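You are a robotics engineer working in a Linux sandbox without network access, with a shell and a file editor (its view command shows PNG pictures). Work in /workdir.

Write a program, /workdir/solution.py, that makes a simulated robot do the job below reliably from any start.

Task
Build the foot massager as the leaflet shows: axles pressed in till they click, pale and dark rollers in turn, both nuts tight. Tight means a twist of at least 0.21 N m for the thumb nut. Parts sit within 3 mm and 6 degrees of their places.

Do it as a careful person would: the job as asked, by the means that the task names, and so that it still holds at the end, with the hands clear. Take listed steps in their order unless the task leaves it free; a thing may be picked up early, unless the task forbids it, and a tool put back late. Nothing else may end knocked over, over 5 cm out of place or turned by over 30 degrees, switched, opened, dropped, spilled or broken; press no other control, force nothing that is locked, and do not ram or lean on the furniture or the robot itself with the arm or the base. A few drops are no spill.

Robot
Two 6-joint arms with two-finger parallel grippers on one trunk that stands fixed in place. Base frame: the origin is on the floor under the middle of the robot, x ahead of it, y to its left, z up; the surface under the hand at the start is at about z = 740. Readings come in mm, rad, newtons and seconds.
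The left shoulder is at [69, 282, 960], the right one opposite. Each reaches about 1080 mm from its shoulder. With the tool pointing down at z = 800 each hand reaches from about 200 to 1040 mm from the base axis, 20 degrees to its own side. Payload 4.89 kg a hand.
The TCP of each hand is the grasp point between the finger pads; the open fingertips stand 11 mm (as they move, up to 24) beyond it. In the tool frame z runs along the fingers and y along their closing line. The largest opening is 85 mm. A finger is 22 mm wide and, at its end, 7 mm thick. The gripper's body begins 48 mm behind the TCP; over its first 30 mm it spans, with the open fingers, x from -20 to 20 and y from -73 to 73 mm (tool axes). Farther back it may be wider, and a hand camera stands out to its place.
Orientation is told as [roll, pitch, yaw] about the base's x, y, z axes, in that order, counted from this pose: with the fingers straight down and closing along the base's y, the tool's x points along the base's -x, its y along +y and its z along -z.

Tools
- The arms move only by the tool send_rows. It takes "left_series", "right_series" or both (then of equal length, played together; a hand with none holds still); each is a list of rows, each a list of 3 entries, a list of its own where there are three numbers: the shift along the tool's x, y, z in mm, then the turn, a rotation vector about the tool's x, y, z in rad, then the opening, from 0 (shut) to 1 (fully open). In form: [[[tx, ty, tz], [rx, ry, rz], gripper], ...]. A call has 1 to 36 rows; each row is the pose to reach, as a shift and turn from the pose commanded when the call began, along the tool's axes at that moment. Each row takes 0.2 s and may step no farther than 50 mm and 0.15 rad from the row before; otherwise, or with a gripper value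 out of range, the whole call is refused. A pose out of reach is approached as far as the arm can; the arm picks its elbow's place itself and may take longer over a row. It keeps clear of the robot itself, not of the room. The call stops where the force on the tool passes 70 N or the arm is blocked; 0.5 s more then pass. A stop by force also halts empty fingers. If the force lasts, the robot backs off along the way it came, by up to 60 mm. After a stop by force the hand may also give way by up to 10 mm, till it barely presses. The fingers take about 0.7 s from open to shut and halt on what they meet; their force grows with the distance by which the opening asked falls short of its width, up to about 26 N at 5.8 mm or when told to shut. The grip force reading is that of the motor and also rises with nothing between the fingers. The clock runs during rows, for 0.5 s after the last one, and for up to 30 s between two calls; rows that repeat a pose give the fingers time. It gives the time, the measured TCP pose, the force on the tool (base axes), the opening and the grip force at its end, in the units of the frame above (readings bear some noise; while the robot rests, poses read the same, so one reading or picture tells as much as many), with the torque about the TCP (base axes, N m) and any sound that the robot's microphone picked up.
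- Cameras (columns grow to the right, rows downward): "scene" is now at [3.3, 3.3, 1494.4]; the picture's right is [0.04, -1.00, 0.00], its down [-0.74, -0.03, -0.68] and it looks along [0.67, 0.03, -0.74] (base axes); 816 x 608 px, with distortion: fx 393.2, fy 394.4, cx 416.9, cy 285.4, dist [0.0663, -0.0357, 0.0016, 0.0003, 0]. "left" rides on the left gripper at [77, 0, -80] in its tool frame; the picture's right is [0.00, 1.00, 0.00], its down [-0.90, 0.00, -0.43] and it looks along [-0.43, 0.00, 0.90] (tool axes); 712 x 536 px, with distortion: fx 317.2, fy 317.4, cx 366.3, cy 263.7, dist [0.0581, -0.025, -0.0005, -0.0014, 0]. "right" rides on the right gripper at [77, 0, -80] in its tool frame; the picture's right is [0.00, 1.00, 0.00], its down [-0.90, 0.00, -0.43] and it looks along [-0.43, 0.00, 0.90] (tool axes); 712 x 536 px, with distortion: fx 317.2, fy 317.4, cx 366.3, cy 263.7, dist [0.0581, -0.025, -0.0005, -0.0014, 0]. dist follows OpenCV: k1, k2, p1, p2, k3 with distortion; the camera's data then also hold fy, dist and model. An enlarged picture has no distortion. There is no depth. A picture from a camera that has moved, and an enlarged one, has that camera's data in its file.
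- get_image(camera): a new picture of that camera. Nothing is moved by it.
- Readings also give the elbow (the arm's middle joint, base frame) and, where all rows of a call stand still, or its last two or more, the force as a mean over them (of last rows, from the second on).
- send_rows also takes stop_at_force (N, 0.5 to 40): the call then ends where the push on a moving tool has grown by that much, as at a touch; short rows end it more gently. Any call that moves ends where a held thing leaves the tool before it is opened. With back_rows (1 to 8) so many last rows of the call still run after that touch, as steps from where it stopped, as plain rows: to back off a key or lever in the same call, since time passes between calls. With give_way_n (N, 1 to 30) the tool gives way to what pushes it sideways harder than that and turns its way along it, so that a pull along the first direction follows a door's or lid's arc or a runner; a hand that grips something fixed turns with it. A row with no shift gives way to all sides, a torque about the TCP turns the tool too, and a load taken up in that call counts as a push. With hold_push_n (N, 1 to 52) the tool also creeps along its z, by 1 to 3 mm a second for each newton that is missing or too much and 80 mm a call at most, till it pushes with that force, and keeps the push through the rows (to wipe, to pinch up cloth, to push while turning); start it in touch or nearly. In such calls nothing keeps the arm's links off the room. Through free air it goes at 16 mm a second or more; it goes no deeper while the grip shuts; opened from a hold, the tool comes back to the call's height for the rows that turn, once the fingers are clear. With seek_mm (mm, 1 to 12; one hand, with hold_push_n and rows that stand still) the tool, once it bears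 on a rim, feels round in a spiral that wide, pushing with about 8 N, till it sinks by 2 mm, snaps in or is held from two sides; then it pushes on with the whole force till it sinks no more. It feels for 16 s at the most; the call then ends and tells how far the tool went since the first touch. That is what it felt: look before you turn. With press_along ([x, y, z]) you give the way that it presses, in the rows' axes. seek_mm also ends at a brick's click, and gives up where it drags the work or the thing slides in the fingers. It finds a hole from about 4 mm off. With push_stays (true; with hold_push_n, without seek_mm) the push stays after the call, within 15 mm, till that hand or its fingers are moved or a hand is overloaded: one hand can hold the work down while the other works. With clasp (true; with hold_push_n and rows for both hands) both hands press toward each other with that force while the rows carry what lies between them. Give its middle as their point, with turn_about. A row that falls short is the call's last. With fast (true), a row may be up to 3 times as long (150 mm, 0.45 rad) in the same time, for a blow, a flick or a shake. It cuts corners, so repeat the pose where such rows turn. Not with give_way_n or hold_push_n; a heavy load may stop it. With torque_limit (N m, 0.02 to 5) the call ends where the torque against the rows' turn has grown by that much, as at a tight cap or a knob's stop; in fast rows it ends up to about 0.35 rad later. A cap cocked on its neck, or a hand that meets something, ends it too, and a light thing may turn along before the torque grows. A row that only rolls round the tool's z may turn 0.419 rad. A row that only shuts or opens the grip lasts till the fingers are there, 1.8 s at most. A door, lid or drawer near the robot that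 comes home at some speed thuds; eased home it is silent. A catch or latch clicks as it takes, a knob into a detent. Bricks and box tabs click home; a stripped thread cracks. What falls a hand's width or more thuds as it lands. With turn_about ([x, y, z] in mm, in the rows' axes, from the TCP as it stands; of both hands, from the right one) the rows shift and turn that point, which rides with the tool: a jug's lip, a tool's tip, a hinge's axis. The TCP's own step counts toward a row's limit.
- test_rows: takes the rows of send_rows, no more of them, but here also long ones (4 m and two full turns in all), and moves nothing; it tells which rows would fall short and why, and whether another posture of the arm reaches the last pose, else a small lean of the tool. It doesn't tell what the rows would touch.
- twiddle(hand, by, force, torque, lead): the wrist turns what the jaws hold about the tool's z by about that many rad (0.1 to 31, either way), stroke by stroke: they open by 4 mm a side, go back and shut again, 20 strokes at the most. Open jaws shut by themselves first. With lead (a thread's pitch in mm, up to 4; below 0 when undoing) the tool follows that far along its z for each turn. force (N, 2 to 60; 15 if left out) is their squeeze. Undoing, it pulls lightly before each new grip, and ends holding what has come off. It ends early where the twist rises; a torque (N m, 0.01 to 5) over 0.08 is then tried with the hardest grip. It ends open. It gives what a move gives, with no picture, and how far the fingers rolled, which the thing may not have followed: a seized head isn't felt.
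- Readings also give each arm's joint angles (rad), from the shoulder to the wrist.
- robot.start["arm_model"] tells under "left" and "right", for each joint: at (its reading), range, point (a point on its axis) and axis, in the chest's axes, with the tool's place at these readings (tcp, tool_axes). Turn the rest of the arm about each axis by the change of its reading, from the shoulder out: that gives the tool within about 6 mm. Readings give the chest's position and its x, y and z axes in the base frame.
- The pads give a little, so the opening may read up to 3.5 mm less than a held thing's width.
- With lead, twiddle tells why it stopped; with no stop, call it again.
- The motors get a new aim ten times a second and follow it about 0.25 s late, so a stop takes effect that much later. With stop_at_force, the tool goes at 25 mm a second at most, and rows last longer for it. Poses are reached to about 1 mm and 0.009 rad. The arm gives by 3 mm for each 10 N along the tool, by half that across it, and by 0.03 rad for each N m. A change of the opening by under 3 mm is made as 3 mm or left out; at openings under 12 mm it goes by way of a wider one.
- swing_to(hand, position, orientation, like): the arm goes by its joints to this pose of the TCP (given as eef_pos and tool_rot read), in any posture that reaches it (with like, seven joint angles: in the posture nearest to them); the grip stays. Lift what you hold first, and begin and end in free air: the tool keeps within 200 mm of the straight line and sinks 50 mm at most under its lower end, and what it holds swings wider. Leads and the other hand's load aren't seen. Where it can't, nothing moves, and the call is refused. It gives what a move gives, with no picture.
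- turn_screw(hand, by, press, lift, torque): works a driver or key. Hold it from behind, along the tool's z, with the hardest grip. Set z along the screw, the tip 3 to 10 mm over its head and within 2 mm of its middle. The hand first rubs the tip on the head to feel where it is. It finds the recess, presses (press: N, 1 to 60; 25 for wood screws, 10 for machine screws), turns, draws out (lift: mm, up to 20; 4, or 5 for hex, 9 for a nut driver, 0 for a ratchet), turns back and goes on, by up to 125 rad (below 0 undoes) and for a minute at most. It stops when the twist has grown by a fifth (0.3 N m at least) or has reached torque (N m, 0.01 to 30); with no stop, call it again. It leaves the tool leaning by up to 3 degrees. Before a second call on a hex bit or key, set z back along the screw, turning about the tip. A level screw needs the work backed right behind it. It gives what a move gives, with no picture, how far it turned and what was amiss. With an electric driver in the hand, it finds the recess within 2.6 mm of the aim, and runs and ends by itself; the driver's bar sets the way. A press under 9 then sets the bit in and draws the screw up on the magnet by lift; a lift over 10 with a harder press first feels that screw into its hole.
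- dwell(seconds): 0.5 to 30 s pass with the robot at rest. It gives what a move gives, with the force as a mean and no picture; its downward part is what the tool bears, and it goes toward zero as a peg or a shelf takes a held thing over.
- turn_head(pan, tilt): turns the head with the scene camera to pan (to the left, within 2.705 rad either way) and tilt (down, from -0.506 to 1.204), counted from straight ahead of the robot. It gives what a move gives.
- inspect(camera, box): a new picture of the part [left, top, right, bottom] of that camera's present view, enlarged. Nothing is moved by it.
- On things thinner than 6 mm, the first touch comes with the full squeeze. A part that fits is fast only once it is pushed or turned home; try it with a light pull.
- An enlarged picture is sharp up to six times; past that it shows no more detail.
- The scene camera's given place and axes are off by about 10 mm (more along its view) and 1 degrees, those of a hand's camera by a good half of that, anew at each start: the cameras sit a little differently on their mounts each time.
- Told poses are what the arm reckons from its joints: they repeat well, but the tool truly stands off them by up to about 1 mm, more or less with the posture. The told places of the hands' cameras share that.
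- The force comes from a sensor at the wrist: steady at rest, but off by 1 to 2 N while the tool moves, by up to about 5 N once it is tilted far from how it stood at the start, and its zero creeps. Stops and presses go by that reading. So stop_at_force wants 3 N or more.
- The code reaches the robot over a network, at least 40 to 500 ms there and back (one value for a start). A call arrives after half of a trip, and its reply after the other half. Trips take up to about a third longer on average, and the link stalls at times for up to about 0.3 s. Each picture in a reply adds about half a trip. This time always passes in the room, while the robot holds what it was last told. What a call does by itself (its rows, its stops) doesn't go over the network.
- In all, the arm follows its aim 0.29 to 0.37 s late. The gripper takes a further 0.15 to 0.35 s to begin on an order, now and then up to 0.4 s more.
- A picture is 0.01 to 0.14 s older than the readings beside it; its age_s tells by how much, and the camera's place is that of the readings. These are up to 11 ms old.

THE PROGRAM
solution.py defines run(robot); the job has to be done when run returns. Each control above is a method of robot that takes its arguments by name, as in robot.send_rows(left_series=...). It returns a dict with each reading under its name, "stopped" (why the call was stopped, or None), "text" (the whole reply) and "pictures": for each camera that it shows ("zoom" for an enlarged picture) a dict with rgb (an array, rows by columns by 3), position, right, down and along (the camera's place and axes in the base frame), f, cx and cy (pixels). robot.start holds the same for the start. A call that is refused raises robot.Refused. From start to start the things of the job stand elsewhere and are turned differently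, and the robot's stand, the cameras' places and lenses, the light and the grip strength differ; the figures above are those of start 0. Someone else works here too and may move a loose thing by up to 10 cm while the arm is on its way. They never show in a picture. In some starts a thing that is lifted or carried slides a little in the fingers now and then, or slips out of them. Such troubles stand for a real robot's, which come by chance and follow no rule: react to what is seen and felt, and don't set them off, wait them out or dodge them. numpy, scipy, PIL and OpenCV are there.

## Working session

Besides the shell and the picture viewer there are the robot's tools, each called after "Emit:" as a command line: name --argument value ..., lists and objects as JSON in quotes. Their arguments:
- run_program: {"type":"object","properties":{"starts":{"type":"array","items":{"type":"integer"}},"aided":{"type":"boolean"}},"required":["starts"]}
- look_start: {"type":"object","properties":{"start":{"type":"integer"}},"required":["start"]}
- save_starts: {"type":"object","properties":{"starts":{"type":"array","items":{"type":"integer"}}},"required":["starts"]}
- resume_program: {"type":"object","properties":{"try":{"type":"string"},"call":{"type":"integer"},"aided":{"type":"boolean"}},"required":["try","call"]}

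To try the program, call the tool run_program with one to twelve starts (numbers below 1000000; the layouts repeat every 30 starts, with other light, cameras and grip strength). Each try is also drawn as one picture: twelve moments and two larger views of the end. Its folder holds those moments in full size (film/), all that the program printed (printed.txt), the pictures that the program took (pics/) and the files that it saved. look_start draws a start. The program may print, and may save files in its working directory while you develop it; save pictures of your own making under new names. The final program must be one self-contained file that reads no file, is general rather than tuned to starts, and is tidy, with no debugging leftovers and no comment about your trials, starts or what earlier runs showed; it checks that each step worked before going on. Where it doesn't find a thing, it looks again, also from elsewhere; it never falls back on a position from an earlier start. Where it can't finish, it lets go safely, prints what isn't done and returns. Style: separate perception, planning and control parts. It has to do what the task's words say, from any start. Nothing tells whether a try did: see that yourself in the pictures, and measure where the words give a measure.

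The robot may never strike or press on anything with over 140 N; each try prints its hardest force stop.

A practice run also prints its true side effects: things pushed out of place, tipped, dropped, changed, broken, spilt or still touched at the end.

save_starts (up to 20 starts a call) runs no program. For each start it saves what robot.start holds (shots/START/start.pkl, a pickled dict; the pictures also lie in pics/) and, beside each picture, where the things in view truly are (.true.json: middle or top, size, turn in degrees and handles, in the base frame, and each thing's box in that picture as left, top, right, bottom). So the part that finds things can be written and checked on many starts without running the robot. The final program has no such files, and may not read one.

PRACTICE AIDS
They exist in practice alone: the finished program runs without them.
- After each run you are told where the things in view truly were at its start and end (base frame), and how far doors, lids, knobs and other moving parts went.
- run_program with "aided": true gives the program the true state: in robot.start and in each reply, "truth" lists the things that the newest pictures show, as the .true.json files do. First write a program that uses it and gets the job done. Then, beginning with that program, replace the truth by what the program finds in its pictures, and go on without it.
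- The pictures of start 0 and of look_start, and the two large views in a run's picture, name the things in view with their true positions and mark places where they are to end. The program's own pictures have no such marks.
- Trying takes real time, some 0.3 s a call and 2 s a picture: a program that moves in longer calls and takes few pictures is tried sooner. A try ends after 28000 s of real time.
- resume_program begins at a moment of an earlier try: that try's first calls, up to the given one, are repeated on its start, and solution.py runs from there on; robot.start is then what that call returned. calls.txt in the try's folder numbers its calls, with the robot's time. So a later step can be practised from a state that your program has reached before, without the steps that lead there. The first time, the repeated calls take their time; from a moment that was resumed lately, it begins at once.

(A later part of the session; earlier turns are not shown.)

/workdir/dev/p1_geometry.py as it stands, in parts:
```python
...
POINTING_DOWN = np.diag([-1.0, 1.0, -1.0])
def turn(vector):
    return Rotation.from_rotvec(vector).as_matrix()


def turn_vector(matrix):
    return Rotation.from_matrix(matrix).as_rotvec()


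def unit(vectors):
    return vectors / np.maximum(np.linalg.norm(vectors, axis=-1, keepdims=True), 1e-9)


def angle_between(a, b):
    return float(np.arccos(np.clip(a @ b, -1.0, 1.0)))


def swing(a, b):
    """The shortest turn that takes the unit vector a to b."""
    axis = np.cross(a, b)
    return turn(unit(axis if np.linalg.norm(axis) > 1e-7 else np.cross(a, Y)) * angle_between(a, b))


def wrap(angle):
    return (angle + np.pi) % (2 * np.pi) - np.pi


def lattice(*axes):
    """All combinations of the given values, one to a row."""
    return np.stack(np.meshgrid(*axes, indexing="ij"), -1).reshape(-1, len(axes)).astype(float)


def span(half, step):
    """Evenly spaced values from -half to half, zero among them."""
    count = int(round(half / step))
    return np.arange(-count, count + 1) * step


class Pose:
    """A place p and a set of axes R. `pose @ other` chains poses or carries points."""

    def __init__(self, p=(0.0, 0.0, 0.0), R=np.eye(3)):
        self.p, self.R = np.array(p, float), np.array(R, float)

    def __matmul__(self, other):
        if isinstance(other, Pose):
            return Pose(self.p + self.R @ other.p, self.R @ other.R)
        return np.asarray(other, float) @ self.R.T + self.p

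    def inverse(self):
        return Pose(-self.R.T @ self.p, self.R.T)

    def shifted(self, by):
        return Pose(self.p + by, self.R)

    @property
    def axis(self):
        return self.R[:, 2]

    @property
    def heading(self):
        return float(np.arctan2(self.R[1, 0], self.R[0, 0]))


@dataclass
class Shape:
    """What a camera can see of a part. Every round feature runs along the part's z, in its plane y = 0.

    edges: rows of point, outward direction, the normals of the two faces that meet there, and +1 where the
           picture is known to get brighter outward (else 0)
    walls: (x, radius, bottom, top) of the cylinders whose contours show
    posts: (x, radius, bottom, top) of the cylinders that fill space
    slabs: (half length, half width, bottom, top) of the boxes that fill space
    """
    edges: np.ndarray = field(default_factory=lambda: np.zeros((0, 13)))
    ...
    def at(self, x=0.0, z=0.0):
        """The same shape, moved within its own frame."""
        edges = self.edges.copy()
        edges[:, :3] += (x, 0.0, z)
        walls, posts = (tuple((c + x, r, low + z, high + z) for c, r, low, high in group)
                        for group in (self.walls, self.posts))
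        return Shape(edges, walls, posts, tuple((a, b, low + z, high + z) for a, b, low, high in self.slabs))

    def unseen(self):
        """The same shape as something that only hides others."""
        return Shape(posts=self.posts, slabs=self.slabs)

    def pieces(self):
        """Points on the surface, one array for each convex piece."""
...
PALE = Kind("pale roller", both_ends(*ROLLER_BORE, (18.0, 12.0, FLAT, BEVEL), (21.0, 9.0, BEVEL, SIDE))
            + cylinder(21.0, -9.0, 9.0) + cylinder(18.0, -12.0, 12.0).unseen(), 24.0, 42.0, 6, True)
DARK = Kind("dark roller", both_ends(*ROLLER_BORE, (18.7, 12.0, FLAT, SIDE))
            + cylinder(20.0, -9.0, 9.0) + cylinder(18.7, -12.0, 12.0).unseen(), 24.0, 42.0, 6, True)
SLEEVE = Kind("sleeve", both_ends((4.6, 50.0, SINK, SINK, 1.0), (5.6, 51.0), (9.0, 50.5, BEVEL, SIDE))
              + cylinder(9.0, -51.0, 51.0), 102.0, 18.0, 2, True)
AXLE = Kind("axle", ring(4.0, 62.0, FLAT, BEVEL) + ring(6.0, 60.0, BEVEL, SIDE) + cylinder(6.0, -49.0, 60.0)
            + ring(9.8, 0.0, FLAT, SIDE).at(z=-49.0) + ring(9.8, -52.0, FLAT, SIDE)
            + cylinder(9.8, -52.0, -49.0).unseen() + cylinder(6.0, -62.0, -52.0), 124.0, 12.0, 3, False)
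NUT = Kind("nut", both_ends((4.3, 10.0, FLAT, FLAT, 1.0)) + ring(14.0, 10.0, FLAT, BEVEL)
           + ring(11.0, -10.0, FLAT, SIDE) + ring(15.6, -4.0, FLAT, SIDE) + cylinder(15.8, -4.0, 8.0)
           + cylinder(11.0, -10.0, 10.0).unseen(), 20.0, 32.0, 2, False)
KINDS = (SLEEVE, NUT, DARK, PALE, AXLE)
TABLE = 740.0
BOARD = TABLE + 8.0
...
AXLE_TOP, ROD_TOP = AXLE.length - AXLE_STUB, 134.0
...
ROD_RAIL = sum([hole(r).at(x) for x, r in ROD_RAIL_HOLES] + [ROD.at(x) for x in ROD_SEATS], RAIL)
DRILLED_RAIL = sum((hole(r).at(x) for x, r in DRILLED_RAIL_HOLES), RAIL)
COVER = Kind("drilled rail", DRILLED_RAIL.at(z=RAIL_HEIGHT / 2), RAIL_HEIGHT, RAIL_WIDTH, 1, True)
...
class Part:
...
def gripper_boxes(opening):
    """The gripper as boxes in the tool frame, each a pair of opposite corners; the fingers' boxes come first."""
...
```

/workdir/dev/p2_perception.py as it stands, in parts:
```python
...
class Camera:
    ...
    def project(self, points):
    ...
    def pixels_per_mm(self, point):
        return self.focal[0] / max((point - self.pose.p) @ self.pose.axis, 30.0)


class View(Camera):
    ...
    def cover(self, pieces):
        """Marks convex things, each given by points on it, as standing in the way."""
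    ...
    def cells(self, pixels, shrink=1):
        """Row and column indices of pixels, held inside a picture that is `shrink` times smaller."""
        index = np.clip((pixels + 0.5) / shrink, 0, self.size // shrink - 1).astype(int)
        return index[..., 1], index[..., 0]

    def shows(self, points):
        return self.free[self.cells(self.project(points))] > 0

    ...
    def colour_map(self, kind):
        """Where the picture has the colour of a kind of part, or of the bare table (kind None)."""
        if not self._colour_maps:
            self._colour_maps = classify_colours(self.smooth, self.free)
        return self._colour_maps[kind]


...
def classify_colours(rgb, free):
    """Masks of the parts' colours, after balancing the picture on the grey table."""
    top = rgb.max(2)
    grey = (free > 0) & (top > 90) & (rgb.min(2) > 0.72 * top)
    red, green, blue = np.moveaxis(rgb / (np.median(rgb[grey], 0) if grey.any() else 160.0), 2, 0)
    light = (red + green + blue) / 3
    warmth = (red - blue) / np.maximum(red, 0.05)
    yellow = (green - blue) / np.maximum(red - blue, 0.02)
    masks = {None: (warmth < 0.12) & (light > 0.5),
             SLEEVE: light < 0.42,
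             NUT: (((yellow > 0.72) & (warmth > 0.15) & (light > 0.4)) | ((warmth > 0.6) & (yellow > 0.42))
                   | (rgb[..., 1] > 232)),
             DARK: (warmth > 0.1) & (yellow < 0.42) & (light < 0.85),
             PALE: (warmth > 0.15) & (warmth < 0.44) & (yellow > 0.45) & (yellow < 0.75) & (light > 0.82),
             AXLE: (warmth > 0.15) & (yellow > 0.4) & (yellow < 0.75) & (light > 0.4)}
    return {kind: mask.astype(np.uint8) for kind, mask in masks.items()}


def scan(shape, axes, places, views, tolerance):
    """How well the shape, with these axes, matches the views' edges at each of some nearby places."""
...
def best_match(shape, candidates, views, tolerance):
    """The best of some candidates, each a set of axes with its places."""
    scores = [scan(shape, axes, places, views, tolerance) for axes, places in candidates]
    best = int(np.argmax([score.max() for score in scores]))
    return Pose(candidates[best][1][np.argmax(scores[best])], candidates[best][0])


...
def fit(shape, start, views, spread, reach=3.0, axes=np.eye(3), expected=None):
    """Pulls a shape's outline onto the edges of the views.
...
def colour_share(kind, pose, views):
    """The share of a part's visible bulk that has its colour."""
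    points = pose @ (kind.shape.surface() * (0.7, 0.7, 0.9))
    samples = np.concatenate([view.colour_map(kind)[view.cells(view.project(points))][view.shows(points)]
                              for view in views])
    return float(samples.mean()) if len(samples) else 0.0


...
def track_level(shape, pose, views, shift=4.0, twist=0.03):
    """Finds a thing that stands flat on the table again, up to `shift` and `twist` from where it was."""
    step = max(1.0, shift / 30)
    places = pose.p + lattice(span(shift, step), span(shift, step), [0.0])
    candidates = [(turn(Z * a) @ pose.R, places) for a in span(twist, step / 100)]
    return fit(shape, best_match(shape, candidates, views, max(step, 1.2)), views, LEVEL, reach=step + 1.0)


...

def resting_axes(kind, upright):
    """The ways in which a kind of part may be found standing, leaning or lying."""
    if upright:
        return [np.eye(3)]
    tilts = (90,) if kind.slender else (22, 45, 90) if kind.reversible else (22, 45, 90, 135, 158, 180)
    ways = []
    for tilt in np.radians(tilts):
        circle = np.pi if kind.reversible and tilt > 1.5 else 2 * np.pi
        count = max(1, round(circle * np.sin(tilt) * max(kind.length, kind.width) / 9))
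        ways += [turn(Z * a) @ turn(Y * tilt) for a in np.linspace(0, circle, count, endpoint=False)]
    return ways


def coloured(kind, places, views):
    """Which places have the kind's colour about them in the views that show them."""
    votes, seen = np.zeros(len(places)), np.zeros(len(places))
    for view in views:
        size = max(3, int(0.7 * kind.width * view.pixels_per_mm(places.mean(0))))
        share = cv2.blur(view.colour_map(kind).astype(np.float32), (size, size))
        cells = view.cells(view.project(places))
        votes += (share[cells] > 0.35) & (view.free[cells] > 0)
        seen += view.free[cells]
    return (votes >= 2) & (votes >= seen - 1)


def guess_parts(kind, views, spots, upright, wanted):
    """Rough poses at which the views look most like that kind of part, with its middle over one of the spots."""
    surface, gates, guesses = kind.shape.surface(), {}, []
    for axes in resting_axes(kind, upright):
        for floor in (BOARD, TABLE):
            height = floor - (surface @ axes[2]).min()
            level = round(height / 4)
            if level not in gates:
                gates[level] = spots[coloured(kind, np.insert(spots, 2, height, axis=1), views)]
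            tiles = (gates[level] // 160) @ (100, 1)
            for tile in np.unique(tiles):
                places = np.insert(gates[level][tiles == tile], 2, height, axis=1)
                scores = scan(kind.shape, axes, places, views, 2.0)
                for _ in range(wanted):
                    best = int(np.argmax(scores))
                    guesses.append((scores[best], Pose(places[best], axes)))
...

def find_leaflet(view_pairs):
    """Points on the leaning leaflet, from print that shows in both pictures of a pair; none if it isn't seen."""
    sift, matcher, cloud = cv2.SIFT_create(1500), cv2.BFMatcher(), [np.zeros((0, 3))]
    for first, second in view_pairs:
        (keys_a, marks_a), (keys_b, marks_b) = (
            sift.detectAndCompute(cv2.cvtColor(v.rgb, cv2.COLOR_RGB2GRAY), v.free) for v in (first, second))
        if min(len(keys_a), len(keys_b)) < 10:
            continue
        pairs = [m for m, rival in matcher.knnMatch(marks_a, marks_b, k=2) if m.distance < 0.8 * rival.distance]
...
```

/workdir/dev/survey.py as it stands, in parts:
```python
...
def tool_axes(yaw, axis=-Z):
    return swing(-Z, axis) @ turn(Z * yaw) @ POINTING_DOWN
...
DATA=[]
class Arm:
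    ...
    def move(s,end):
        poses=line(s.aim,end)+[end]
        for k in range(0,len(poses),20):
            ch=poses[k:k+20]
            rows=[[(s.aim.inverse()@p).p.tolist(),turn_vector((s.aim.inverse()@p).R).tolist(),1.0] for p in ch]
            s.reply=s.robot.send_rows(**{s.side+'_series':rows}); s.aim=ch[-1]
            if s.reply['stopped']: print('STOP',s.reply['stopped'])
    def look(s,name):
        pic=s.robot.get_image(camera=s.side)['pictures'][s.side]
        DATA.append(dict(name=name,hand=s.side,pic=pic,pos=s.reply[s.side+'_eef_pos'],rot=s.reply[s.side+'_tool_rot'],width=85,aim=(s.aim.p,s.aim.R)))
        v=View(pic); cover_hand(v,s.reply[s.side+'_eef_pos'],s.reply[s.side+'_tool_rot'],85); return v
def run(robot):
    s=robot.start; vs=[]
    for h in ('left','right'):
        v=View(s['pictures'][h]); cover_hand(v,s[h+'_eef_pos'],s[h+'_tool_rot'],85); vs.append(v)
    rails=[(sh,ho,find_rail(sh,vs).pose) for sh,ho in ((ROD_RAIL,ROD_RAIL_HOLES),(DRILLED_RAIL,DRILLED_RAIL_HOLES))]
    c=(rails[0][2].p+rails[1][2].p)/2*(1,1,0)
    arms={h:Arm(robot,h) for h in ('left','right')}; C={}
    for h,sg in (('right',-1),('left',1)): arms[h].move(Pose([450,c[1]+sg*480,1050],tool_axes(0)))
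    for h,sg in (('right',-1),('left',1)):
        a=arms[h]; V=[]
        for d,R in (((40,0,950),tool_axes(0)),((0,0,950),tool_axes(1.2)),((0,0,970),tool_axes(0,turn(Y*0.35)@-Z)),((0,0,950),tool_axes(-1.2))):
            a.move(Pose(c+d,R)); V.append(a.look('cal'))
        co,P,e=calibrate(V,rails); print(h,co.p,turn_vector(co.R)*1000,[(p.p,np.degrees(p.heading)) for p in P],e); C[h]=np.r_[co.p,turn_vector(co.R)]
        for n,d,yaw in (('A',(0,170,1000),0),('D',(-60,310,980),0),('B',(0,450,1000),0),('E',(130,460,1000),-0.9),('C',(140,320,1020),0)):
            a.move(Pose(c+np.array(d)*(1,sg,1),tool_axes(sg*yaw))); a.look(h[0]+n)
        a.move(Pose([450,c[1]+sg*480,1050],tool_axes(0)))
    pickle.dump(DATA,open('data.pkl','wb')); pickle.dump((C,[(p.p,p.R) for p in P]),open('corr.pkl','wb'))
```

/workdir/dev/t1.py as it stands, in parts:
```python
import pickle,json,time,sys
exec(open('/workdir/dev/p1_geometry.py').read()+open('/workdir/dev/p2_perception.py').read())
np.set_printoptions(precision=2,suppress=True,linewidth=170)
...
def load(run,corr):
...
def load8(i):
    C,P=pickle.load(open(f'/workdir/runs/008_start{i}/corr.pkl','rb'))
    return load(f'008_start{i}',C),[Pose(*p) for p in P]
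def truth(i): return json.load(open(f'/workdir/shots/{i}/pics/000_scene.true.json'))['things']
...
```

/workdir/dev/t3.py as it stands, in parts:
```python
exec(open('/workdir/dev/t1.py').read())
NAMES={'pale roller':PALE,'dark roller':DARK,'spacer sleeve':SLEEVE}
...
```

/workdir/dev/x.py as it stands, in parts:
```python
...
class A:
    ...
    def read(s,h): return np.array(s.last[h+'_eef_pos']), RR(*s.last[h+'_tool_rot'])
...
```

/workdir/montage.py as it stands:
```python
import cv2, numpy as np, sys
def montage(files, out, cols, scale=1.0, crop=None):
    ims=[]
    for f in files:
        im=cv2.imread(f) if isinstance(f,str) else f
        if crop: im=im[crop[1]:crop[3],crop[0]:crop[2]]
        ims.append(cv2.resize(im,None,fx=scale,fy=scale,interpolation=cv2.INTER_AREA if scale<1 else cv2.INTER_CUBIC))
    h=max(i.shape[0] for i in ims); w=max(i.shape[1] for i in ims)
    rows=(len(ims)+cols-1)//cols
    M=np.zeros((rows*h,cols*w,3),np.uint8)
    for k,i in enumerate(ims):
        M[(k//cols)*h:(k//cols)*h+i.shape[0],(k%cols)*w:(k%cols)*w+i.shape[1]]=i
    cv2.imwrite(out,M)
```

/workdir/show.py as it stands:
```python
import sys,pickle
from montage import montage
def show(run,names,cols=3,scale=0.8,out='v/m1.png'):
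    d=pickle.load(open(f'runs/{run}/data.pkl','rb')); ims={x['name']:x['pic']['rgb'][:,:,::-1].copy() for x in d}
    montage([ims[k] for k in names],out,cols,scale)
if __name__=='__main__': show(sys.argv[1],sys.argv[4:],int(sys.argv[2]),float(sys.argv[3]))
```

View /workdir/v/m1.png

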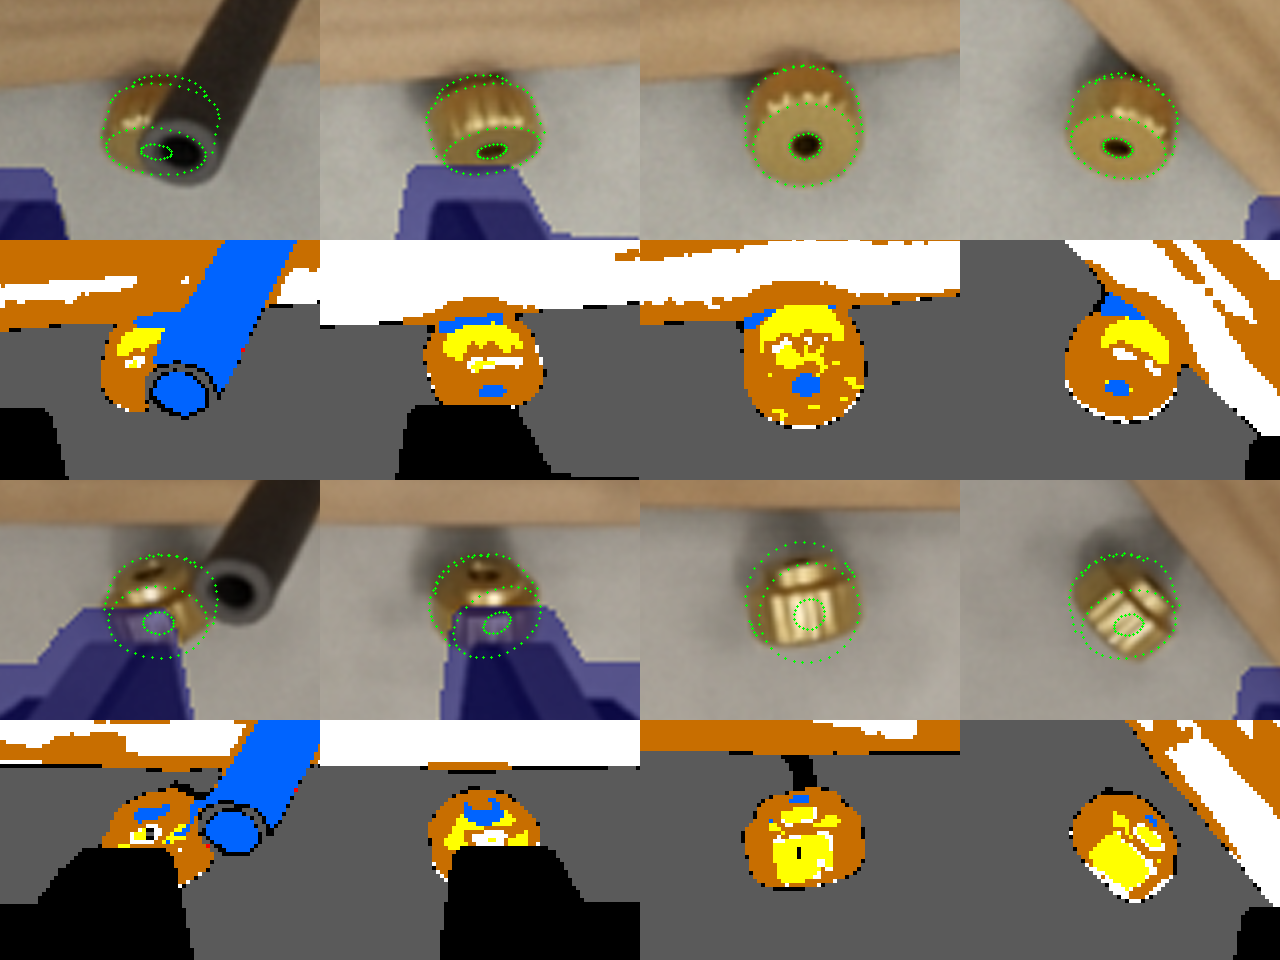

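```bash
cd /workdir; cat > /tmp/n.py <<'E'
exec(open('/workdir/dev/t1.py').read())
def feats(v,pts):
    rgb=v.smooth; top=rgb.max(2); grey=(v.free>0)&(top>90)&(rgb.min(2)>0.72*top)
    c=rgb[v.cells(v.project(pts))][v.shows(pts)]/np.median(rgb[grey],0); r,g,b=c.T
    return np.c_[(r-b)/r,(g-b)/np.maximum(r-b,.02),c.mean(1)]
out={}
def add(k,f): out.setdefault(k,[]).append(f)
for i in range(12):
    V,P=load8(i); T=truth(i)
    for n in 'ABCE':
        v=V['r'+n]
        R=[t for t in T if t['centre'][1]<P[0].p[1]-100]
        for t in R:
            if 'roller' in t['name']:
                a=np.linspace(0,6.28,20); add(t['name'],feats(v,np.array(t['centre'])+np.c_[13*np.cos(a),13*np.sin(a),0*a+12]))
        c=np.mean([t['centre'] for t in R],0); add('board',feats(v,lattice(c[0]+span(40,8),c[1]+span(60,8),[748])))
        for j,p in ((0,[753.5,-278.4,753.3]),(2,[824,-389,756]),(0,[709,-365,758]),(2,[760,-460,758]),(4,[692,-383,758])):
            if j==i: add('nut%d_%d'%(i,p[0]),feats(v,np.array(p)+lattice(span(10,2),span(10,2),[5])))
for k,f in out.items():
    f=np.vstack(f); print(k); print(np.percentile(f,[5,25,50,75,95],axis=0).T, ((f[:,1]>0.64)&(f[:,0]>0.42)|(f[:,1]>0.72)&(f[:,0]>0.15)|(f[:,0]>0.56)&(f[:,1]>0.42)).mean())
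E
python3 /tmp/n.py
```

```text
dark roller
[[0.15 0.2  0.27 0.34 0.43]
 [0.22 0.28 0.31 0.33 0.36]
 [0.43 0.54 0.6  0.7  0.81]] 0.0
pale roller
[[0.19 0.21 0.23 0.25 0.29]
 [0.57 0.59 0.6  0.61 0.63]
 [1.01 1.07 1.11 1.15 1.21]] 0.0
board
[[0.26 0.33 0.36 0.4  0.58]
 [0.3  0.48 0.52 0.55 0.56]
 [0.25 0.61 0.76 0.83 0.91]] 0.01900431386265594
nut0_753
[[ 0.02  0.43  0.49  0.53  0.68]
 [-0.1   0.62  0.67  0.69  0.72]
 [ 0.16  0.52  0.63  0.75  0.87]] 0.7582644628099173
nut0_709
[[-0.    0.2   0.33  0.43  0.64]
 [ 0.56  0.71  0.74  0.77  1.08]
 [ 0.34  0.84  1.1   1.26  1.51]] 0.7045454545454546
nut2_824
[[0.19 0.29 0.38 0.51 0.67]
 [0.6  0.65 0.68 0.73 0.77]
 [0.47 0.64 0.82 1.01 1.24]] 0.6892655367231638
nut2_760
[[-0.    0.19  0.37  0.47  0.7 ]
 [ 0.59  0.71  0.75  0.79  1.16]
 [ 0.28  0.76  1.05  1.32  1.62]] 0.71900826446281
nut4_692
[[-0.06  0.16  0.28  0.42  0.65]
 [-1.75  0.64  0.74  0.78  0.83]
 [ 0.38  0.86  1.22  1.38  1.67]] 0.6652892561983471
```

```bash
cd /workdir; python3 - <<'E'
import pickle,numpy as np
np.set_printoptions(precision=2,suppress=True,linewidth=170)
s=pickle.load(open('shots/0/start.pkl','rb'))
for h in ('left','right'):
    m=s['arm_model'][h]
    for k,v in m.items(): print(h,k,np.array(v).round(2).tolist())
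print([k for k in s if k not in('pictures','arm_model')])
E
cat > solution.py <<'E'
import pickle
src=open('/workdir/dev/survey.py').read(); exec(src[:src.index('def run(')])
def run(robot):
    a=Arm(robot,'right')
    def test(*poses):
        rows=[[(a.aim.inverse()@p).p.tolist(),turn_vector((a.aim.inverse()@p).R).tolist(),1.0] for p in poses]
        try:
            r=robot.test_rows(right_series=rows); print({k:v for k,v in r.items() if k!='text'}, r['text'][:600])
        except robot.Refused as e: print('refused',e)
    test(Pose([700,-300,900],tool_axes(1.)))
    test(Pose([700,-300,900],tool_axes(1.)),Pose([1300,-300,900],tool_axes(1.)))
    test(Pose([700,-400,900],tool_axes(1.5)),Pose([700,-400,900],tool_axes(3.1)))
    test(Pose([700,-400,900],tool_axes(1.5)),Pose([700,-400,900],tool_axes(2.5)))
    test(Pose([520,300,1050],tool_axes(0)))
    test(Pose([820,-390,780],tool_axes(0,unit(np.array([-1.4,0,-1])))))
    a.move(Pose([600,-400,950],tool_axes(0,unit(np.array([1.4,0,-1])))))
    print(a.reply)
    DATA.append(dict(name='s',hand='scene',pic=robot.get_image(camera='scene')['pictures']['scene']))
    pickle.dump(DATA,open('data.pkl','wb'))
E
```

```text
left at [-0.06, -0.08, 0.0, 1.88, 1.8, 1.57, -0.06]
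left range [[-2.97, 2.97], [-1.66, 1.95], [0.0, 0.0], [0.03, 2.86], [-1.15, 4.76], [-2.97, 2.97], [-3.05, 3.05]]
left point [[60.0, 420.0, 0.0], [68.7, 282.3, 0.0], [68.7, 282.3, 0.0], [25.5, 410.8, 423.6], [406.9, 434.8, 336.5], [414.9, 308.0, 336.5], [514.8, 314.3, 236.6]]
left axis [[0.0, 0.0, -1.0], [-0.06, 1.0, 0.0], [0.0, 0.0, 0.0], [-0.06, 1.0, 0.0], [0.06, -1.0, 0.0], [1.0, 0.06, 0.0], [-0.0, -0.0, 1.0]]Traceback (most recent call last):
  File "<stdin>", line 6, in <module>
numpy._core._exceptions._UFuncOutputCastingError: Cannot cast ufunc 'multiply' output from dtype('float64') to dtype('bool') with casting rule 'same_kind'
```

Emit:
run_program --starts '[0]'

```text
start 0: the program ran to its end; ended at 3 s after 8 calls; force stops 0; side effects: none; picture: runs/010_start0/film.png
truly, at the start (base frame, mm): rod rail middle [659.0, 13.0, 816.0], turned -91.0 degrees; pale roller middle [548.0, 428.0, 760.0], turned -105.0 degrees; dark roller middle [612.0, -199.0, 760.0], turned -84.0 degrees; pale roller middle [538.0, -180.0, 760.0], turned -146.0 degrees; dark roller middle [655.0, 407.0, 760.0], turned 12.0 degrees; pale roller middle [565.0, 325.0, 760.0], turned -94.0 degrees; dark roller middle [620.0, -278.0, 760.0], turned -84.0 degrees; pale roller middle [542.0, -286.0, 760.0], turned -84.0 degrees; dark roller middle [666.0, 330.0, 760.0], turned -99.0 degrees; pale roller middle [560.0, 245.0, 760.0], turned -94.0 degrees; dark roller middle [628.0, -358.0, 760.0], turned -84.0 degrees; pale roller middle [550.0, -366.0, 760.0], turned -84.0 degrees; dark roller middle [634.0, 256.0, 760.0], turned 5.0 degrees; spacer sleeve middle [690.0, -176.0, 799.0], turned -84.0 degrees; spacer sleeve middle [696.0, -236.0, 799.0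], turned -84.0 degrees; drilled rail middle [554.0, 30.0, 749.0], turned -82.0 degrees
truly, at the end (base frame, mm): rod rail middle [659.0, 13.0, 816.0], turned -91.0 degrees; pale roller middle [548.0, 428.0, 760.0], turned -105.0 degrees; dark roller middle [612.0, -199.0, 760.0], turned -84.0 degrees; pale roller middle [538.0, -180.0, 760.0], turned -146.0 degrees; dark roller middle [655.0, 407.0, 760.0], turned 12.0 degrees; pale roller middle [565.0, 325.0, 760.0], turned -94.0 degrees; dark roller middle [620.0, -278.0, 760.0], turned -84.0 degrees; pale roller middle [542.0, -286.0, 760.0], turned -84.0 degrees; dark roller middle [666.0, 330.0, 760.0], turned -99.0 degrees; pale roller middle [560.0, 245.0, 760.0], turned -94.0 degrees; dark roller middle [628.0, -358.0, 760.0], turned -84.0 degrees; pale roller middle [550.0, -366.0, 760.0], turned -84.0 degrees; dark roller middle [634.0, 256.0, 760.0], turned 5.0 degrees; spacer sleeve middle [690.0, -176.0, 799.0], turned -84.0 degrees; spacer sleeve middle [696.0, -236.0, 799.0], turned -84.0 degrees; drilled rail middle [554.0, 30.0, 749.0], turned -82.0 degrees
ort by 66.0 mm and 0.0 rad; no clear posture reaches the last pose from here; it does with the tool turned by [0.524, 0.0, 0.0] rad about the base axes)', 'pictures': {}} right hand would fall short: row 1 (row 1: the arm would meet the other arm; short by 66.0 mm and 0.0 rad; no clear posture reaches the last pose from here; it does with the tool turned by [0.524, 0.0, 0.0] rad about the base axes)
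{'stopped': None, 'right hand would fall short': 'row 1 (row 1: joint 3 at its end (1 is at the shoulder); short by 82.0 mm and 0.192 rad; no clear posture reaches the last pose from here)', 'pictures': {}} right hand would fall short: row 1 (row 1: joint 3 at its end (1 is at the shoulder); short by 82.0 mm and 0.192 rad; no clear posture reaches the last pose from here)
{'stopped': None, 'text': "time: 3.2\nleft_eef_pos: [514.9, 314.2, 1054.8]\nleft_tool_rot: [0.0, -0.002, -0.002]\nleft_wrist_force: [-0.4, -0.3, 0.8]\nleft_moment: [0.05, -0.06, 0.01]\nleft_width: 85.1\nleft_gripper_force: 0.1\nleft_joint angles: [-0.063, -0.082, 0.0, 1.878, 1.796, 1.571, -0.063]\nleft_elbow: [24.9, 411.0, 1384.1]\nright_eef_pos: [600.1, -399.4, 949.3]\nright_tool_rot: [-0.004, -0.952, 0.005]\nright_wrist_force: [-2.4, -2.2, -3.9]\nright_moment: [0.15, -0.67, 0.28]\nright_width: 85.1\nright_gripper_force: 0.0\nright_joint angles: [-0.34, 0.25, 0.0, 2.496, 3.667, 1.293, -0.208]\nright_elbow: [161.1, -449.0, 1371.9]\nright joints allow a turn about the tool's z of: [3.142, -2.793]\nchest position: [0.1, 0.1, 960.0]\nchest axes: [[1.0, 0.0, 0.0001], [0.0, 1.0, 0.0], [-0.0001, 0.0, 1.0]]\nhead pan, tilt: [0.037, 0.829]", 'time': 3.2, 'left_eef_pos': [514.9, 314.2, 1054.8], 'left_tool_rot': [0.0, -0.002, -0.002], 'left_wrist_force': [-0.4, -0.3, 0.8], 'left_moment': [0.05, -0.06, 0.01], 'left_width': 85.1, 'left_gripper_force': 0.1, 'left_joint angles': [-0.063, -0.082, 0.0, 1.878, 1.796, 1.571, -0.063], 'left_elbow': [24.9, 411.0, 1384.1], 'right_eef_pos': [600.1, -399.4, 949.3], 'right_tool_rot': [-0.004, -0.952, 0.005], 'right_wrist_force': [-2.4, -2.2, -3.9], 'right_moment': [0.15, -0.67, 0.28], 'right_width': 85.1, 'right_gripper_force': 0.0, 'right_joint angles': [-0.34, 0.25, 0.0, 2.496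, 3.667, 1.293, -0.208], 'right_elbow': [161.1, -449.0, 1371.9], "right joints allow a turn about the tool's z of": [3.142, -2.793], 'chest position': [0.1, 0.1, 960.0], 'chest axes': [[1.0, 0.0, 0.0001], [0.0, 1.0, 0.0], [-0.0001, 0.0, 1.0]], 'head pan, tilt': [0.037, 0.829], 'pictures': {}}
```

```bash
cd /workdir; head -4 runs/010_start0/printed.txt | cut -c1-420; python3 - <<'E'
import pickle,numpy as np
s=pickle.load(open('shots/0/start.pkl','rb'))
m=s['arm_model']['right']; print({k:v for k,v in m.items()})
E
python3 show.py 010_start0 1 1 s
```

```text
{'stopped': None, 'every row is in reach': '', 'pictures': {}} every row is in reach
{'stopped': None, 'right hand would fall short': 'row 2 (row 2: joint 3 at its end (1 is at the shoulder); short by 341.0 mm and 0.0 rad; no clear posture reaches the last pose from here)', 'pictures': {}} right hand would fall short: row 2 (row 2: joint 3 at its end (1 is at the shoulder); short by 341.0 mm and 0.0 rad; no clear posture reaches the last pose from here)
{'stopped': None, 'right hand would fall short': 'row 2 (row 2: joint 6 at its end (1 is at the shoulder); short by 1.0 mm and 0.209 rad; another posture of the arm reaches the last pose)', 'pictures': {}} right hand would fall short: row 2 (row 2: joint 6 at its end (1 is at the shoulder); short by 1.0 mm and 0.209 rad; another posture of the arm reaches the last pose)
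{'stopped': None, 'every row is in reach': '', 'pictures': {}} every row is in reach
{'at': [0.23963, 0.30456, 0.0, 1.43955, 1.74393, 1.5701, 0.23963], 'range': [[-2.96706, 2.96706], [-1.65806, 1.95477], [0.0, 0.0], [0.03491, 2.86234], [-1.15192, 4.76475], [-2.96706, 2.96706], [-3.05433, 3.05433]], 'point': [[60.0, -420.0, 0.0], [27.3, -285.9, 0.0], [27.3, -285.9, 0.0], [182.2, -383.0, 405.4], [557.2, -291.3, 337.8], [527.1, -167.9, 337.8], [624.2, -144.1, 237.8]], 'axis': [[0.0, 0.0, 1.0], [-0.2373, 0.9714, 0.0], [0.0, 0.0, 0.0], [-0.2373, 0.9714, 0.0], [0.2373, -0.9714, 0.0], [-0.9714, -0.2373, 0.0001], [-0.0003, 0.0006, -1.0]], 'slides': [False, False, False, False, False, False, False], 'tcp': [624.2, -144.1, 95.8], 'tool_axes': [[-1.0, 0.0, 0.0003], [0.0, 1.0, 0.0006], [-0.0003, 0.0006, -1.0]]}
```

View /workdir/v/m1.png

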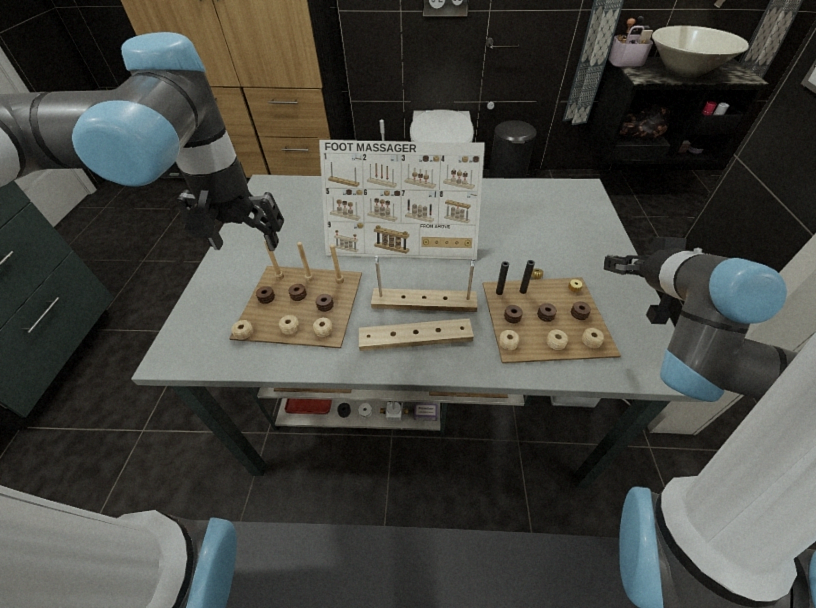

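```bash
cd /workdir; python3 - <<'E'
s=open('dev/p1_geometry.py').read()
# ---- additions to the geometry
s=s.replace('''    @property
    def shape(self):
        return self.kind.shape.at(self.x, self.z)
''','''    @property
    def shape(self):
        return self.kind.shape.at(self.x, self.z)

    @property
    def pose(self):
        return Pose((self.x, 0.0, self.z))

    @property
    def stroke(self):
        """How far the part travels from meeting its hole, axle or rod until it is seated."""
        mouth = {AXLE: 0.0, PALE: AXLE_TOP, DARK: AXLE_TOP}.get(self.kind, ROD_TOP)
        return mouth - (self.z - self.kind.length / 2)

    def __str__(self):
        side = "middle" if self.x == 0 else "left" if self.x > 0 else "right"
        layer = f" of layer {int(self.z // PALE.length) + 1}" if self.kind in (PALE, DARK) else ""
        return self.kind.name if self.kind is COVER else f"{side} {self.kind.name}{layer}"
''')
s=s.replace('''    def shifted(self, by):
        return Pose(self.p + by, self.R)
''','''    def shifted(self, by):
        return Pose(self.p + by, self.R)

    def backed(self, by):
        return self.shifted(-by * self.axis)
''')
s=s.replace('''    @property
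    def heading(self):
        return float(np.arctan2(self.R[1, 0], self.R[0, 0]))
''','''    @property
    def heading(self):
        return float(np.arctan2(self.R[1, 0], self.R[0, 0]))

    @property
    def tilt(self):
        return angle_between(self.axis, Z)
''')
s+='''

def gripper_points(opening):
    """Points on the gripper in the tool frame, one array for each of its boxes."""
    return [lattice(*np.linspace(low, high, 3).T) for low, high in gripper_boxes(opening)]


def tool_axes(yaw, axis=-Z):
    """The tool's axes when it points along `axis`; at yaw 0 its camera is on the side of the robot."""
    return swing(-Z, axis) @ turn(Z * yaw) @ POINTING_DOWN


LEFT, RIGHT = 1, -1
WRIST_RADIUS = 50.0


def arm_plane(side, tool):
    """The point where an arm's last two joints meet, and the heading of the plane in which that arm folds."""
    wrist = tool.backed(242.0).p
    dx, dy = wrist[:2] - (60.0, side * 420.0)
    return wrist, np.arctan2(dy, dx) + side * np.arcsin(133.0 / max(np.hypot(dx, dy), 133.0))


def wrist_balls(side, tool):
    """Centres of balls of WRIST_RADIUS that fill an arm's wrist."""
    wrist, heading = arm_plane(side, tool)
    across = turn(Z * heading) @ Y
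    back = unit(np.cross(across, tool.axis))
    return wrist + np.array([(0, 0), (60, 0), (115, 0), (100, 65), (100, 130)]) @ [back, side * across]


def tool_yaw(side, tool):
    """The tool's yaw, counted so that the wrist's dead angle is never crossed between two values."""
    heading = arm_plane(side, tool)[1]
    return heading + wrap(Pose(R=swing(tool.axis, -Z) @ tool.R @ POINTING_DOWN).heading - heading)
'''
open('dev/p1_geometry.py','w').write(s)

s=open('dev/p2_perception.py').read()
s=s.replace('''             NUT: (((yellow > 0.72) & (warmth > 0.15) & (light > 0.4)) | ((warmth > 0.6) & (yellow > 0.42))
                   | (rgb[..., 1] > 232)),''','''             NUT: ((warmth > 0.15) & (yellow > 0.65)) | ((warmth > 0.56) & (yellow > 0.42)) | (rgb[..., 1] > 232),''')
s=s.replace("PALE: (warmth > 0.15) & (warmth < 0.44) & (yellow > 0.45) & (yellow < 0.75) & (light > 0.82),","PALE: (warmth > 0.12) & (warmth < 0.36) & (yellow > 0.55) & (yellow < 0.7) & (light > 0.8),")
s=s.replace("AXLE: (warmth > 0.15) & (yellow > 0.4) & (yellow < 0.75) & (light > 0.4)}","AXLE: wood, COVER: wood}")
s=s.replace("    masks = {None:","    wood = (warmth > 0.14) & (yellow > 0.4) & (yellow < 0.75) & (light > 0.4)\n    masks = {None:")
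a=s.index("def resting_axes("); b=s.index("def find_leaflet(")
new='''def resting_axes(kind, upright):
    """The ways in which a kind of part may be found: standing, or else also leaning, lying and upside down."""
    ways = [np.eye(3)]
    tilts = (90,) if kind.slender else (22, 45, 90) if kind.reversible else (22, 45, 90, 135, 158, 180)
    for tilt in np.radians(() if upright else tilts):
        circle = np.pi if kind.reversible and tilt > 1.5 else 2 * np.pi
        count = max(1, round(circle * np.sin(tilt) * max(kind.length / 12, kind.width / 9)))
        ways += [turn(Z * a) @ turn(Y * tilt) for a in np.linspace(0, circle, count, endpoint=False)]
    return ways


def coloured(kind, places, views):
    """Which places have the kind's colour about them in most of the views that show them."""
    votes, seen = np.zeros(len(places)), np.zeros(len(places))
    for view in views:
        size = max(3, int(0.7 * kind.width * view.pixels_per_mm(places.mean(0))))
        share = cv2.blur(view.colour_map(kind).astype(np.float32), (size, size))
        cells = view.cells(view.project(places))
        votes += (share[cells] > 0.25) & (view.free[cells] > 0)
        seen += view.free[cells]
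    return (votes >= 2) & (votes >= 0.65 * seen)


def guess_parts(kind, views, area, upright, wanted):
    """Rough poses at which the views look most like that kind of part. `area` is (x range, y range)."""
    step = 3.0 if kind.slender and not upright else 2.0
    spots = lattice(*(np.arange(*sorted(limits), step) for limits in area))
    surface, gates, guesses = kind.shape.surface(), {}, []
    for axes in resting_axes(kind, upright):
        for floor in (BOARD, TABLE):
            height = floor - (surface @ axes[2]).min()
            level = round(height / 4)
            if level not in gates:
                gates[level] = spots[coloured(kind, np.insert(spots, 2, height, axis=1), views)]
            tiles = (gates[level] // 160) @ (100, 1)
            for tile in np.unique(tiles):
                places = np.insert(gates[level][tiles == tile], 2, height, axis=1)
                scores = scan(kind.shape, axes, places, views, step)
                for _ in range(wanted):
                    best = int(np.argmax(scores))
                    guesses.append((scores[best], Pose(places[best], axes)))
                    scores[np.linalg.norm(places - places[best], axis=1) < kind.width] = 0.0
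    return [pose for score, pose in sorted(guesses, key=lambda guess: -guess[0]) if score > 0.12][:12 + 6 * wanted]


def is_there(kind, match, views):
    return match.support > 0.55 and match.seen > 0.4 and colour_share(kind, match.pose, views) > 0.25


def resting_pose(kind, pose):
    """The same part in axes whose y is level; one that stands all but straight is taken to stand straight."""
    axis = -pose.axis if kind.reversible and pose.axis[2] < 0 else pose.axis
    tilt = angle_between(axis, Z)
    if np.sin(tilt) < 0.09:
        tilt = np.pi * round(tilt / np.pi)
    return Pose(pose.p, turn(Z * np.arctan2(axis[1], axis[0])) @ turn(Y * tilt))


def find_parts(kind, views, area, upright, wanted):
    """At most `wanted` loose parts of a kind; they are then masked in the views."""
    tilt = 0.05 if kind.slender else 0.2
    matches = [fit(kind.shape, guess, views, (5, 5, 5, tilt, tilt, tilt))
               for guess in guess_parts(kind, views, area, upright, wanted)]
    parts = []
    for match in sorted(matches, key=lambda m: -m.support):
        apart = all(np.linalg.norm(match.pose.p - part.pose.p) > 14.0 for part in parts)
        if len(parts) < wanted and apart and is_there(kind, match, views):
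            parts.append(Part(kind, resting_pose(kind, match.pose)))
            for view in views:
                view.cover(match.pose @ piece for piece in kind.shape.pieces())
    return parts


def confirm_part(part, view):
    """A loose part's pose as a close view shows it, or None if it is no longer about there."""
    kind, pose = part.kind, part.pose
    flat = np.sin(pose.tilt) < 0.01
    places = pose.p + lattice(span(8.0, 1.0), span(8.0, 1.0), [0.0])
    spread = (5.0, 5.0, 1.0, *[0.005 if flat else 0.04] * 2, 0.04)
    match = fit(kind.shape, best_match(kind.shape, [(pose.R, places)], [view], 1.2), [view], spread, reach=2.0)
    if not is_there(kind, match, [view]):
        return None
    return Pose(match.pose.p, pose.R) if flat and kind is not COVER else match.pose


class Ground:
    """A map of the table top that tells bare table from boards."""

    STEP = 4.0

    def __init__(self, middle):
        self.xs, self.ys = np.arange(300.0, 1100.0, self.STEP), middle[1] + span(680.0, self.STEP)
        self.spots = lattice(self.xs, self.ys)
        self.bare, self.board = np.zeros((2, len(self.spots)), bool)

    def update(self, views, y_range):
        within = (self.spots[:, 1] >= min(y_range)) & (self.spots[:, 1] <= max(y_range))
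        for mask, height, colour in ((self.bare, TABLE, None), (self.board, BOARD, AXLE)):
            points = np.insert(self.spots, 2, height, axis=1)
            seen = np.array([view.shows(points) for view in views]) & within
            agree = np.array([view.colour_map(colour)[view.cells(view.project(points))] for view in views]) * seen
            mask[seen.any(0)] = (agree.sum(0) > 0.6 * seen.sum(0))[seen.any(0)]

    def _cells(self, points):
        index = np.round((points[:, :2] - self.spots[0]) / self.STEP).astype(int)
        return tuple(np.clip(index, 0, (len(self.xs) - 1, len(self.ys) - 1)).T)

    def _image(self, mask):
        return mask.reshape(len(self.xs), len(self.ys)).astype(np.uint8)

    def boards(self):
        """The boards without specks and holes, as a mask."""
        solid = cv2.morphologyEx(self._image(self.board), cv2.MORPH_OPEN, np.ones((3, 3), np.uint8))
        return cv2.morphologyEx(solid, cv2.MORPH_CLOSE, np.ones((17, 17), np.uint8))

    def floor(self):
        """A function that gives the height of the floor under points."""
        heights = np.where(cv2.dilate(self.boards(), np.ones((2, 2), np.uint8)), BOARD, TABLE)
        return lambda points: heights[self._cells(points)]

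    def room(self):
        """A function that gives the distance of points from the nearest board or table edge."""
        table = cv2.morphologyEx(self._image(self.bare), cv2.MORPH_CLOSE, np.ones((25, 25), np.uint8))
        distance = cv2.distanceTransform(table & (1 - self.boards()), cv2.DIST_L2, 3) * self.STEP
        return lambda points: distance[self._cells(points)]


'''
s=s[:a]+new+s[b:]
s+='''

# ------------------------------------------------------------------------------------------- the assembly

def assembly_shape(built):
    return sum((seat.shape for seat in built), ROD_RAIL)


def track_assembly(built, pose, views):
    """The rod rail's pose, looked for near its last pose and then farther off; None if it doesn't show."""
    whole = assembly_shape(built)
    rigid = sum((seat.shape if seat.kind is AXLE else seat.shape.unseen() for seat in built), ROD_RAIL)
    for shift, twist in ((4.0, 0.03), (20.0, 0.15), (120.0, 0.7)):
        match = track_level(whole, pose, views[:1], shift, twist)
        if match.support > 0.55 and match.seen > 0.15:
            return fit(rigid, match.pose, views, (0.7, 0.7, 0.5, 0.001, 0.001, 0.005), reach=1.0).pose
    return None


def seated_match(seat, built, rail, views, lift=0.0):
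    """How the views show a part in its seat, or `lift` above it, among what else is built."""
    others = assembly_shape([other for other in built if other != seat]).unseen()
    shape = seat.kind.shape + others.at(-seat.x, -seat.z - lift)
    return fit(shape, rail @ seat.pose.shifted(lift * Z), views, (0.7, 0.7, 1.0, 0.01, 0.01, 0.005), reach=1.5)
'''
open('dev/p2_perception.py','w').write(s)
E
cat > dev/t3.py <<'E'
exec(open('/workdir/dev/t1.py').read())
NAMES={'pale roller':PALE,'dark roller':DARK,'spacer sleeve':SLEEVE}
def go(i,show=False):
    V,P=load8(i); T=truth(i); c=(P[0].p+P[1].p)/2; ims=[]; t=time.time()
    VS={sg:[V[s+n] for n in 'ABCE'] for s,sg in (('l',1),('r',-1))}
    for v in VS[1]+VS[-1]: v.colour_map(None); v.cover([P[0]@q for q in ROD_RAIL.pieces()]+[P[1]@q for q in DRILLED_RAIL.pieces()])
    parts=[]; G=Ground(c)
    for upright in (True,False):
        for kind in KINDS:
            for sg in (-1,1):
                left=kind.count-sum(p.kind is kind for p in parts)
                if left: parts+=find_parts(kind,VS[sg],((c[0]-170,c[0]+300),(c[1],c[1]+sg*520)),upright and kind is not NUT,left)
    for sg in (1,-1): G.update(VS[sg],(c[1],c[1]+sg*700))
    t1=time.time()-t; t=time.time(); L=find_leaflet([(V[s+'A'],V[s+'C']) for s in 'lr']+[(V[s+'A'],V[s+'B']) for s in 'lr'])
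    print(i,f'{t1:.0f}s',len(parts),[(p.kind.name,p.pose.p.round().tolist(),round(np.degrees(p.pose.tilt))) for p in parts if p.pose.tilt>0 or p.kind is NUT],'leaflet',len(L) and (L[0].round(),L[-1].round()),f'{time.time()-t:.0f}s')
    im=np.dstack([G._image(G.bare)*120,G.boards()*200,np.minimum(G.room()(G.spots).reshape(len(G.xs),-1)*3,255).astype(np.uint8)])
    for p in parts: im[G._cells(p.surface())]=255
    if len(L): im[G._cells(L)]=(0,255,255)
    im[G._cells(P[0]@ROD_RAIL.surface())]=255; im[G._cells(P[1]@DRILLED_RAIL.surface())]=255
    cv2.imwrite(f'/tmp/g{i}.png',im[::-1,::-1])
if __name__=='__main__':
    for i in map(int,sys.argv[1:]): go(i,show=len(sys.argv)==2)
E
sed -i 's/^KINDS = .*/KINDS = (SLEEVE, DARK, PALE, NUT, AXLE)/' dev/p1_geometry.py
export OMP_NUM_THREADS=1 OPENBLAS_NUM_THREADS=1; (python3 dev/t3.py 0 1 2 3 4 5 > /tmp/a.txt 2>&1 &  python3 dev/t3.py 6 7 8 9 10 11 > /tmp/b.txt 2>&1; wait); cat /tmp/a.txt /tmp/b.txt; python3 -c "
from montage import montage
montage([f'/tmp/g{i}.png' for i in range(12)],'v/m1.png',3,1.5)"
```

```text
0 8s 19 [('dark roller', [611.0, -198.0, 760.0], 0), ('pale roller', [542.0, -286.0, 760.0], 0), ('pale roller', [559.0, 245.0, 760.0], 0), ('pale roller', [547.0, 428.0, 760.0], 0), ('nut', [708.0, -365.0, 758.0], 0), ('nut', [753.0, -279.0, 753.0], 25)] leaflet (array([ 812., -131.,  740.]), array([ 964.,  283., 1007.])) 1s
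1 8s 19 [('pale roller', [551.0, 493.0, 760.0], 0), ('pale roller', [562.0, 430.0, 760.0], 0), ('nut', [697.0, -266.0, 759.0], 0), ('nut', [772.0, -220.0, 750.0], 0), ('axle', [719.0, 415.0, 811.0], 0)] leaflet (array([787., -43., 740.]), array([ 945.,  371., 1004.])) 1s
2 10s 19 [('dark roller', [681.0, -284.0, 761.0], 0), ('dark roller', [680.0, -364.0, 761.0], 0), ('dark roller', [695.0, 235.0, 760.0], 0), ('nut', [760.0, -460.0, 759.0], 0), ('axle', [774.0, 316.0, 811.0], 0), ('nut', [823.0, -390.0, 756.0], 89)] leaflet (array([ 881., -232.,  740.]), array([1039.,  222., 1004.])) 1s
3 9s 19 [('nut', [739.0, -309.0, 759.0], 0), ('nut', [710.0, -361.0, 759.0], 0)] leaflet (array([ 802., -143.,  740.]), array([ 978.,  180., 1004.])) 1s
4 8s 19 [('dark roller', [757.0, -384.0, 758.0], 21), ('nut', [691.0, -383.0, 757.0], 0), ('nut', [711.0, -460.0, 757.0], 0)] leaflet (array([ 834., -295.,  740.]), array([ 966.,  150., 1007.])) 1s
5 9s 19 [('sleeve', [710.0, -170.0, 800.0], 0), ('pale roller', [554.0, 259.0, 759.0], 0), ('pale roller', [557.0, 396.0, 759.0], 0), ('nut', [717.0, -270.0, 758.0], 0), ('nut', [711.0, -360.0, 758.0], 0), ('axle', [716.0, 253.0, 810.0], 0)] leaflet (array([ 828., -224.,  740.]), array([ 979.,  216., 1004.])) 1s
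6 8s 19 [('dark roller', [680.0, -395.0, 761.0], 0), ('pale roller', [602.0, -395.0, 761.0], 0), ('pale roller', [576.0, 176.0, 758.0], 0), ('nut', [822.0, -301.0, 751.0], 0), ('nut', [760.0, -410.0, 758.0], 0)] leaflet (array([ 884., -161.,  740.]), array([1043.,  267., 1007.])) 1s
7 8s 19 [('dark roller', [629.0, 281.0, 759.0], 0), ('pale roller', [545.0, 348.0, 760.0], 0), ('pale roller', [550.0, 268.0, 760.0], 0), ('nut', [711.0, -411.0, 758.0], 0), ('nut', [710.0, -345.0, 758.0], 0), ('axle', [707.0, 278.0, 811.0], 0)] leaflet (array([ 782., -226.,  740.]), array([ 940.,  204., 1004.])) 1s
8 9s 19 [('sleeve', [689.0, -233.0, 799.0], 0), ('sleeve', [685.0, -173.0, 799.0], 0), ('dark roller', [612.0, -273.0, 760.0], 0), ('dark roller', [607.0, -193.0, 760.0], 0), ('pale roller', [528.0, -172.0, 760.0], 0), ('pale roller', [534.0, -278.0, 760.0], 0), ('pale roller', [562.0, 331.0, 760.0], 0), ('nut', [698.0, -363.0, 758.0], 0), ('nut', [667.0, -307.0, 758.0], 0), ('axle', [720.0, 328.0, 811.0], 0)] leaflet (array([ 871., -249.,  740.]), array([ 934.,  212., 1004.])) 1s
9 9s 19 [('dark roller', [766.0, -333.0, 757.0], 14), ('pale roller', [536.0, 390.0, 760.0], 0), ('nut', [691.0, -301.0, 758.0], 0), ('nut', [688.0, -362.0, 758.0], 0)] leaflet (array([ 778., -130.,  740.]), array([1010.,  299., 1004.])) 1s
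10 9s 19 [('dark roller', [680.0, -235.0, 760.0], 0), ('pale roller', [602.0, -235.0, 761.0], 0), ('pale roller', [753.0, -417.0, 760.0], 0), ('nut', [760.0, -344.0, 758.0], 0), ('nut', [676.0, -418.0, 757.0], 0)] leaflet (array([ 820., -270.,  740.]), array([ 991.,  152., 1007.])) 1s
11 9s 19 [('pale roller', [579.0, -295.0, 760.0], 0), ('nut', [804.0, -229.0, 757.0], 0), ('nut', [768.0, -311.0, 757.0], 0)] leaflet (array([833., -80., 740.]), array([1047.,  322., 1007.])) 1s
```

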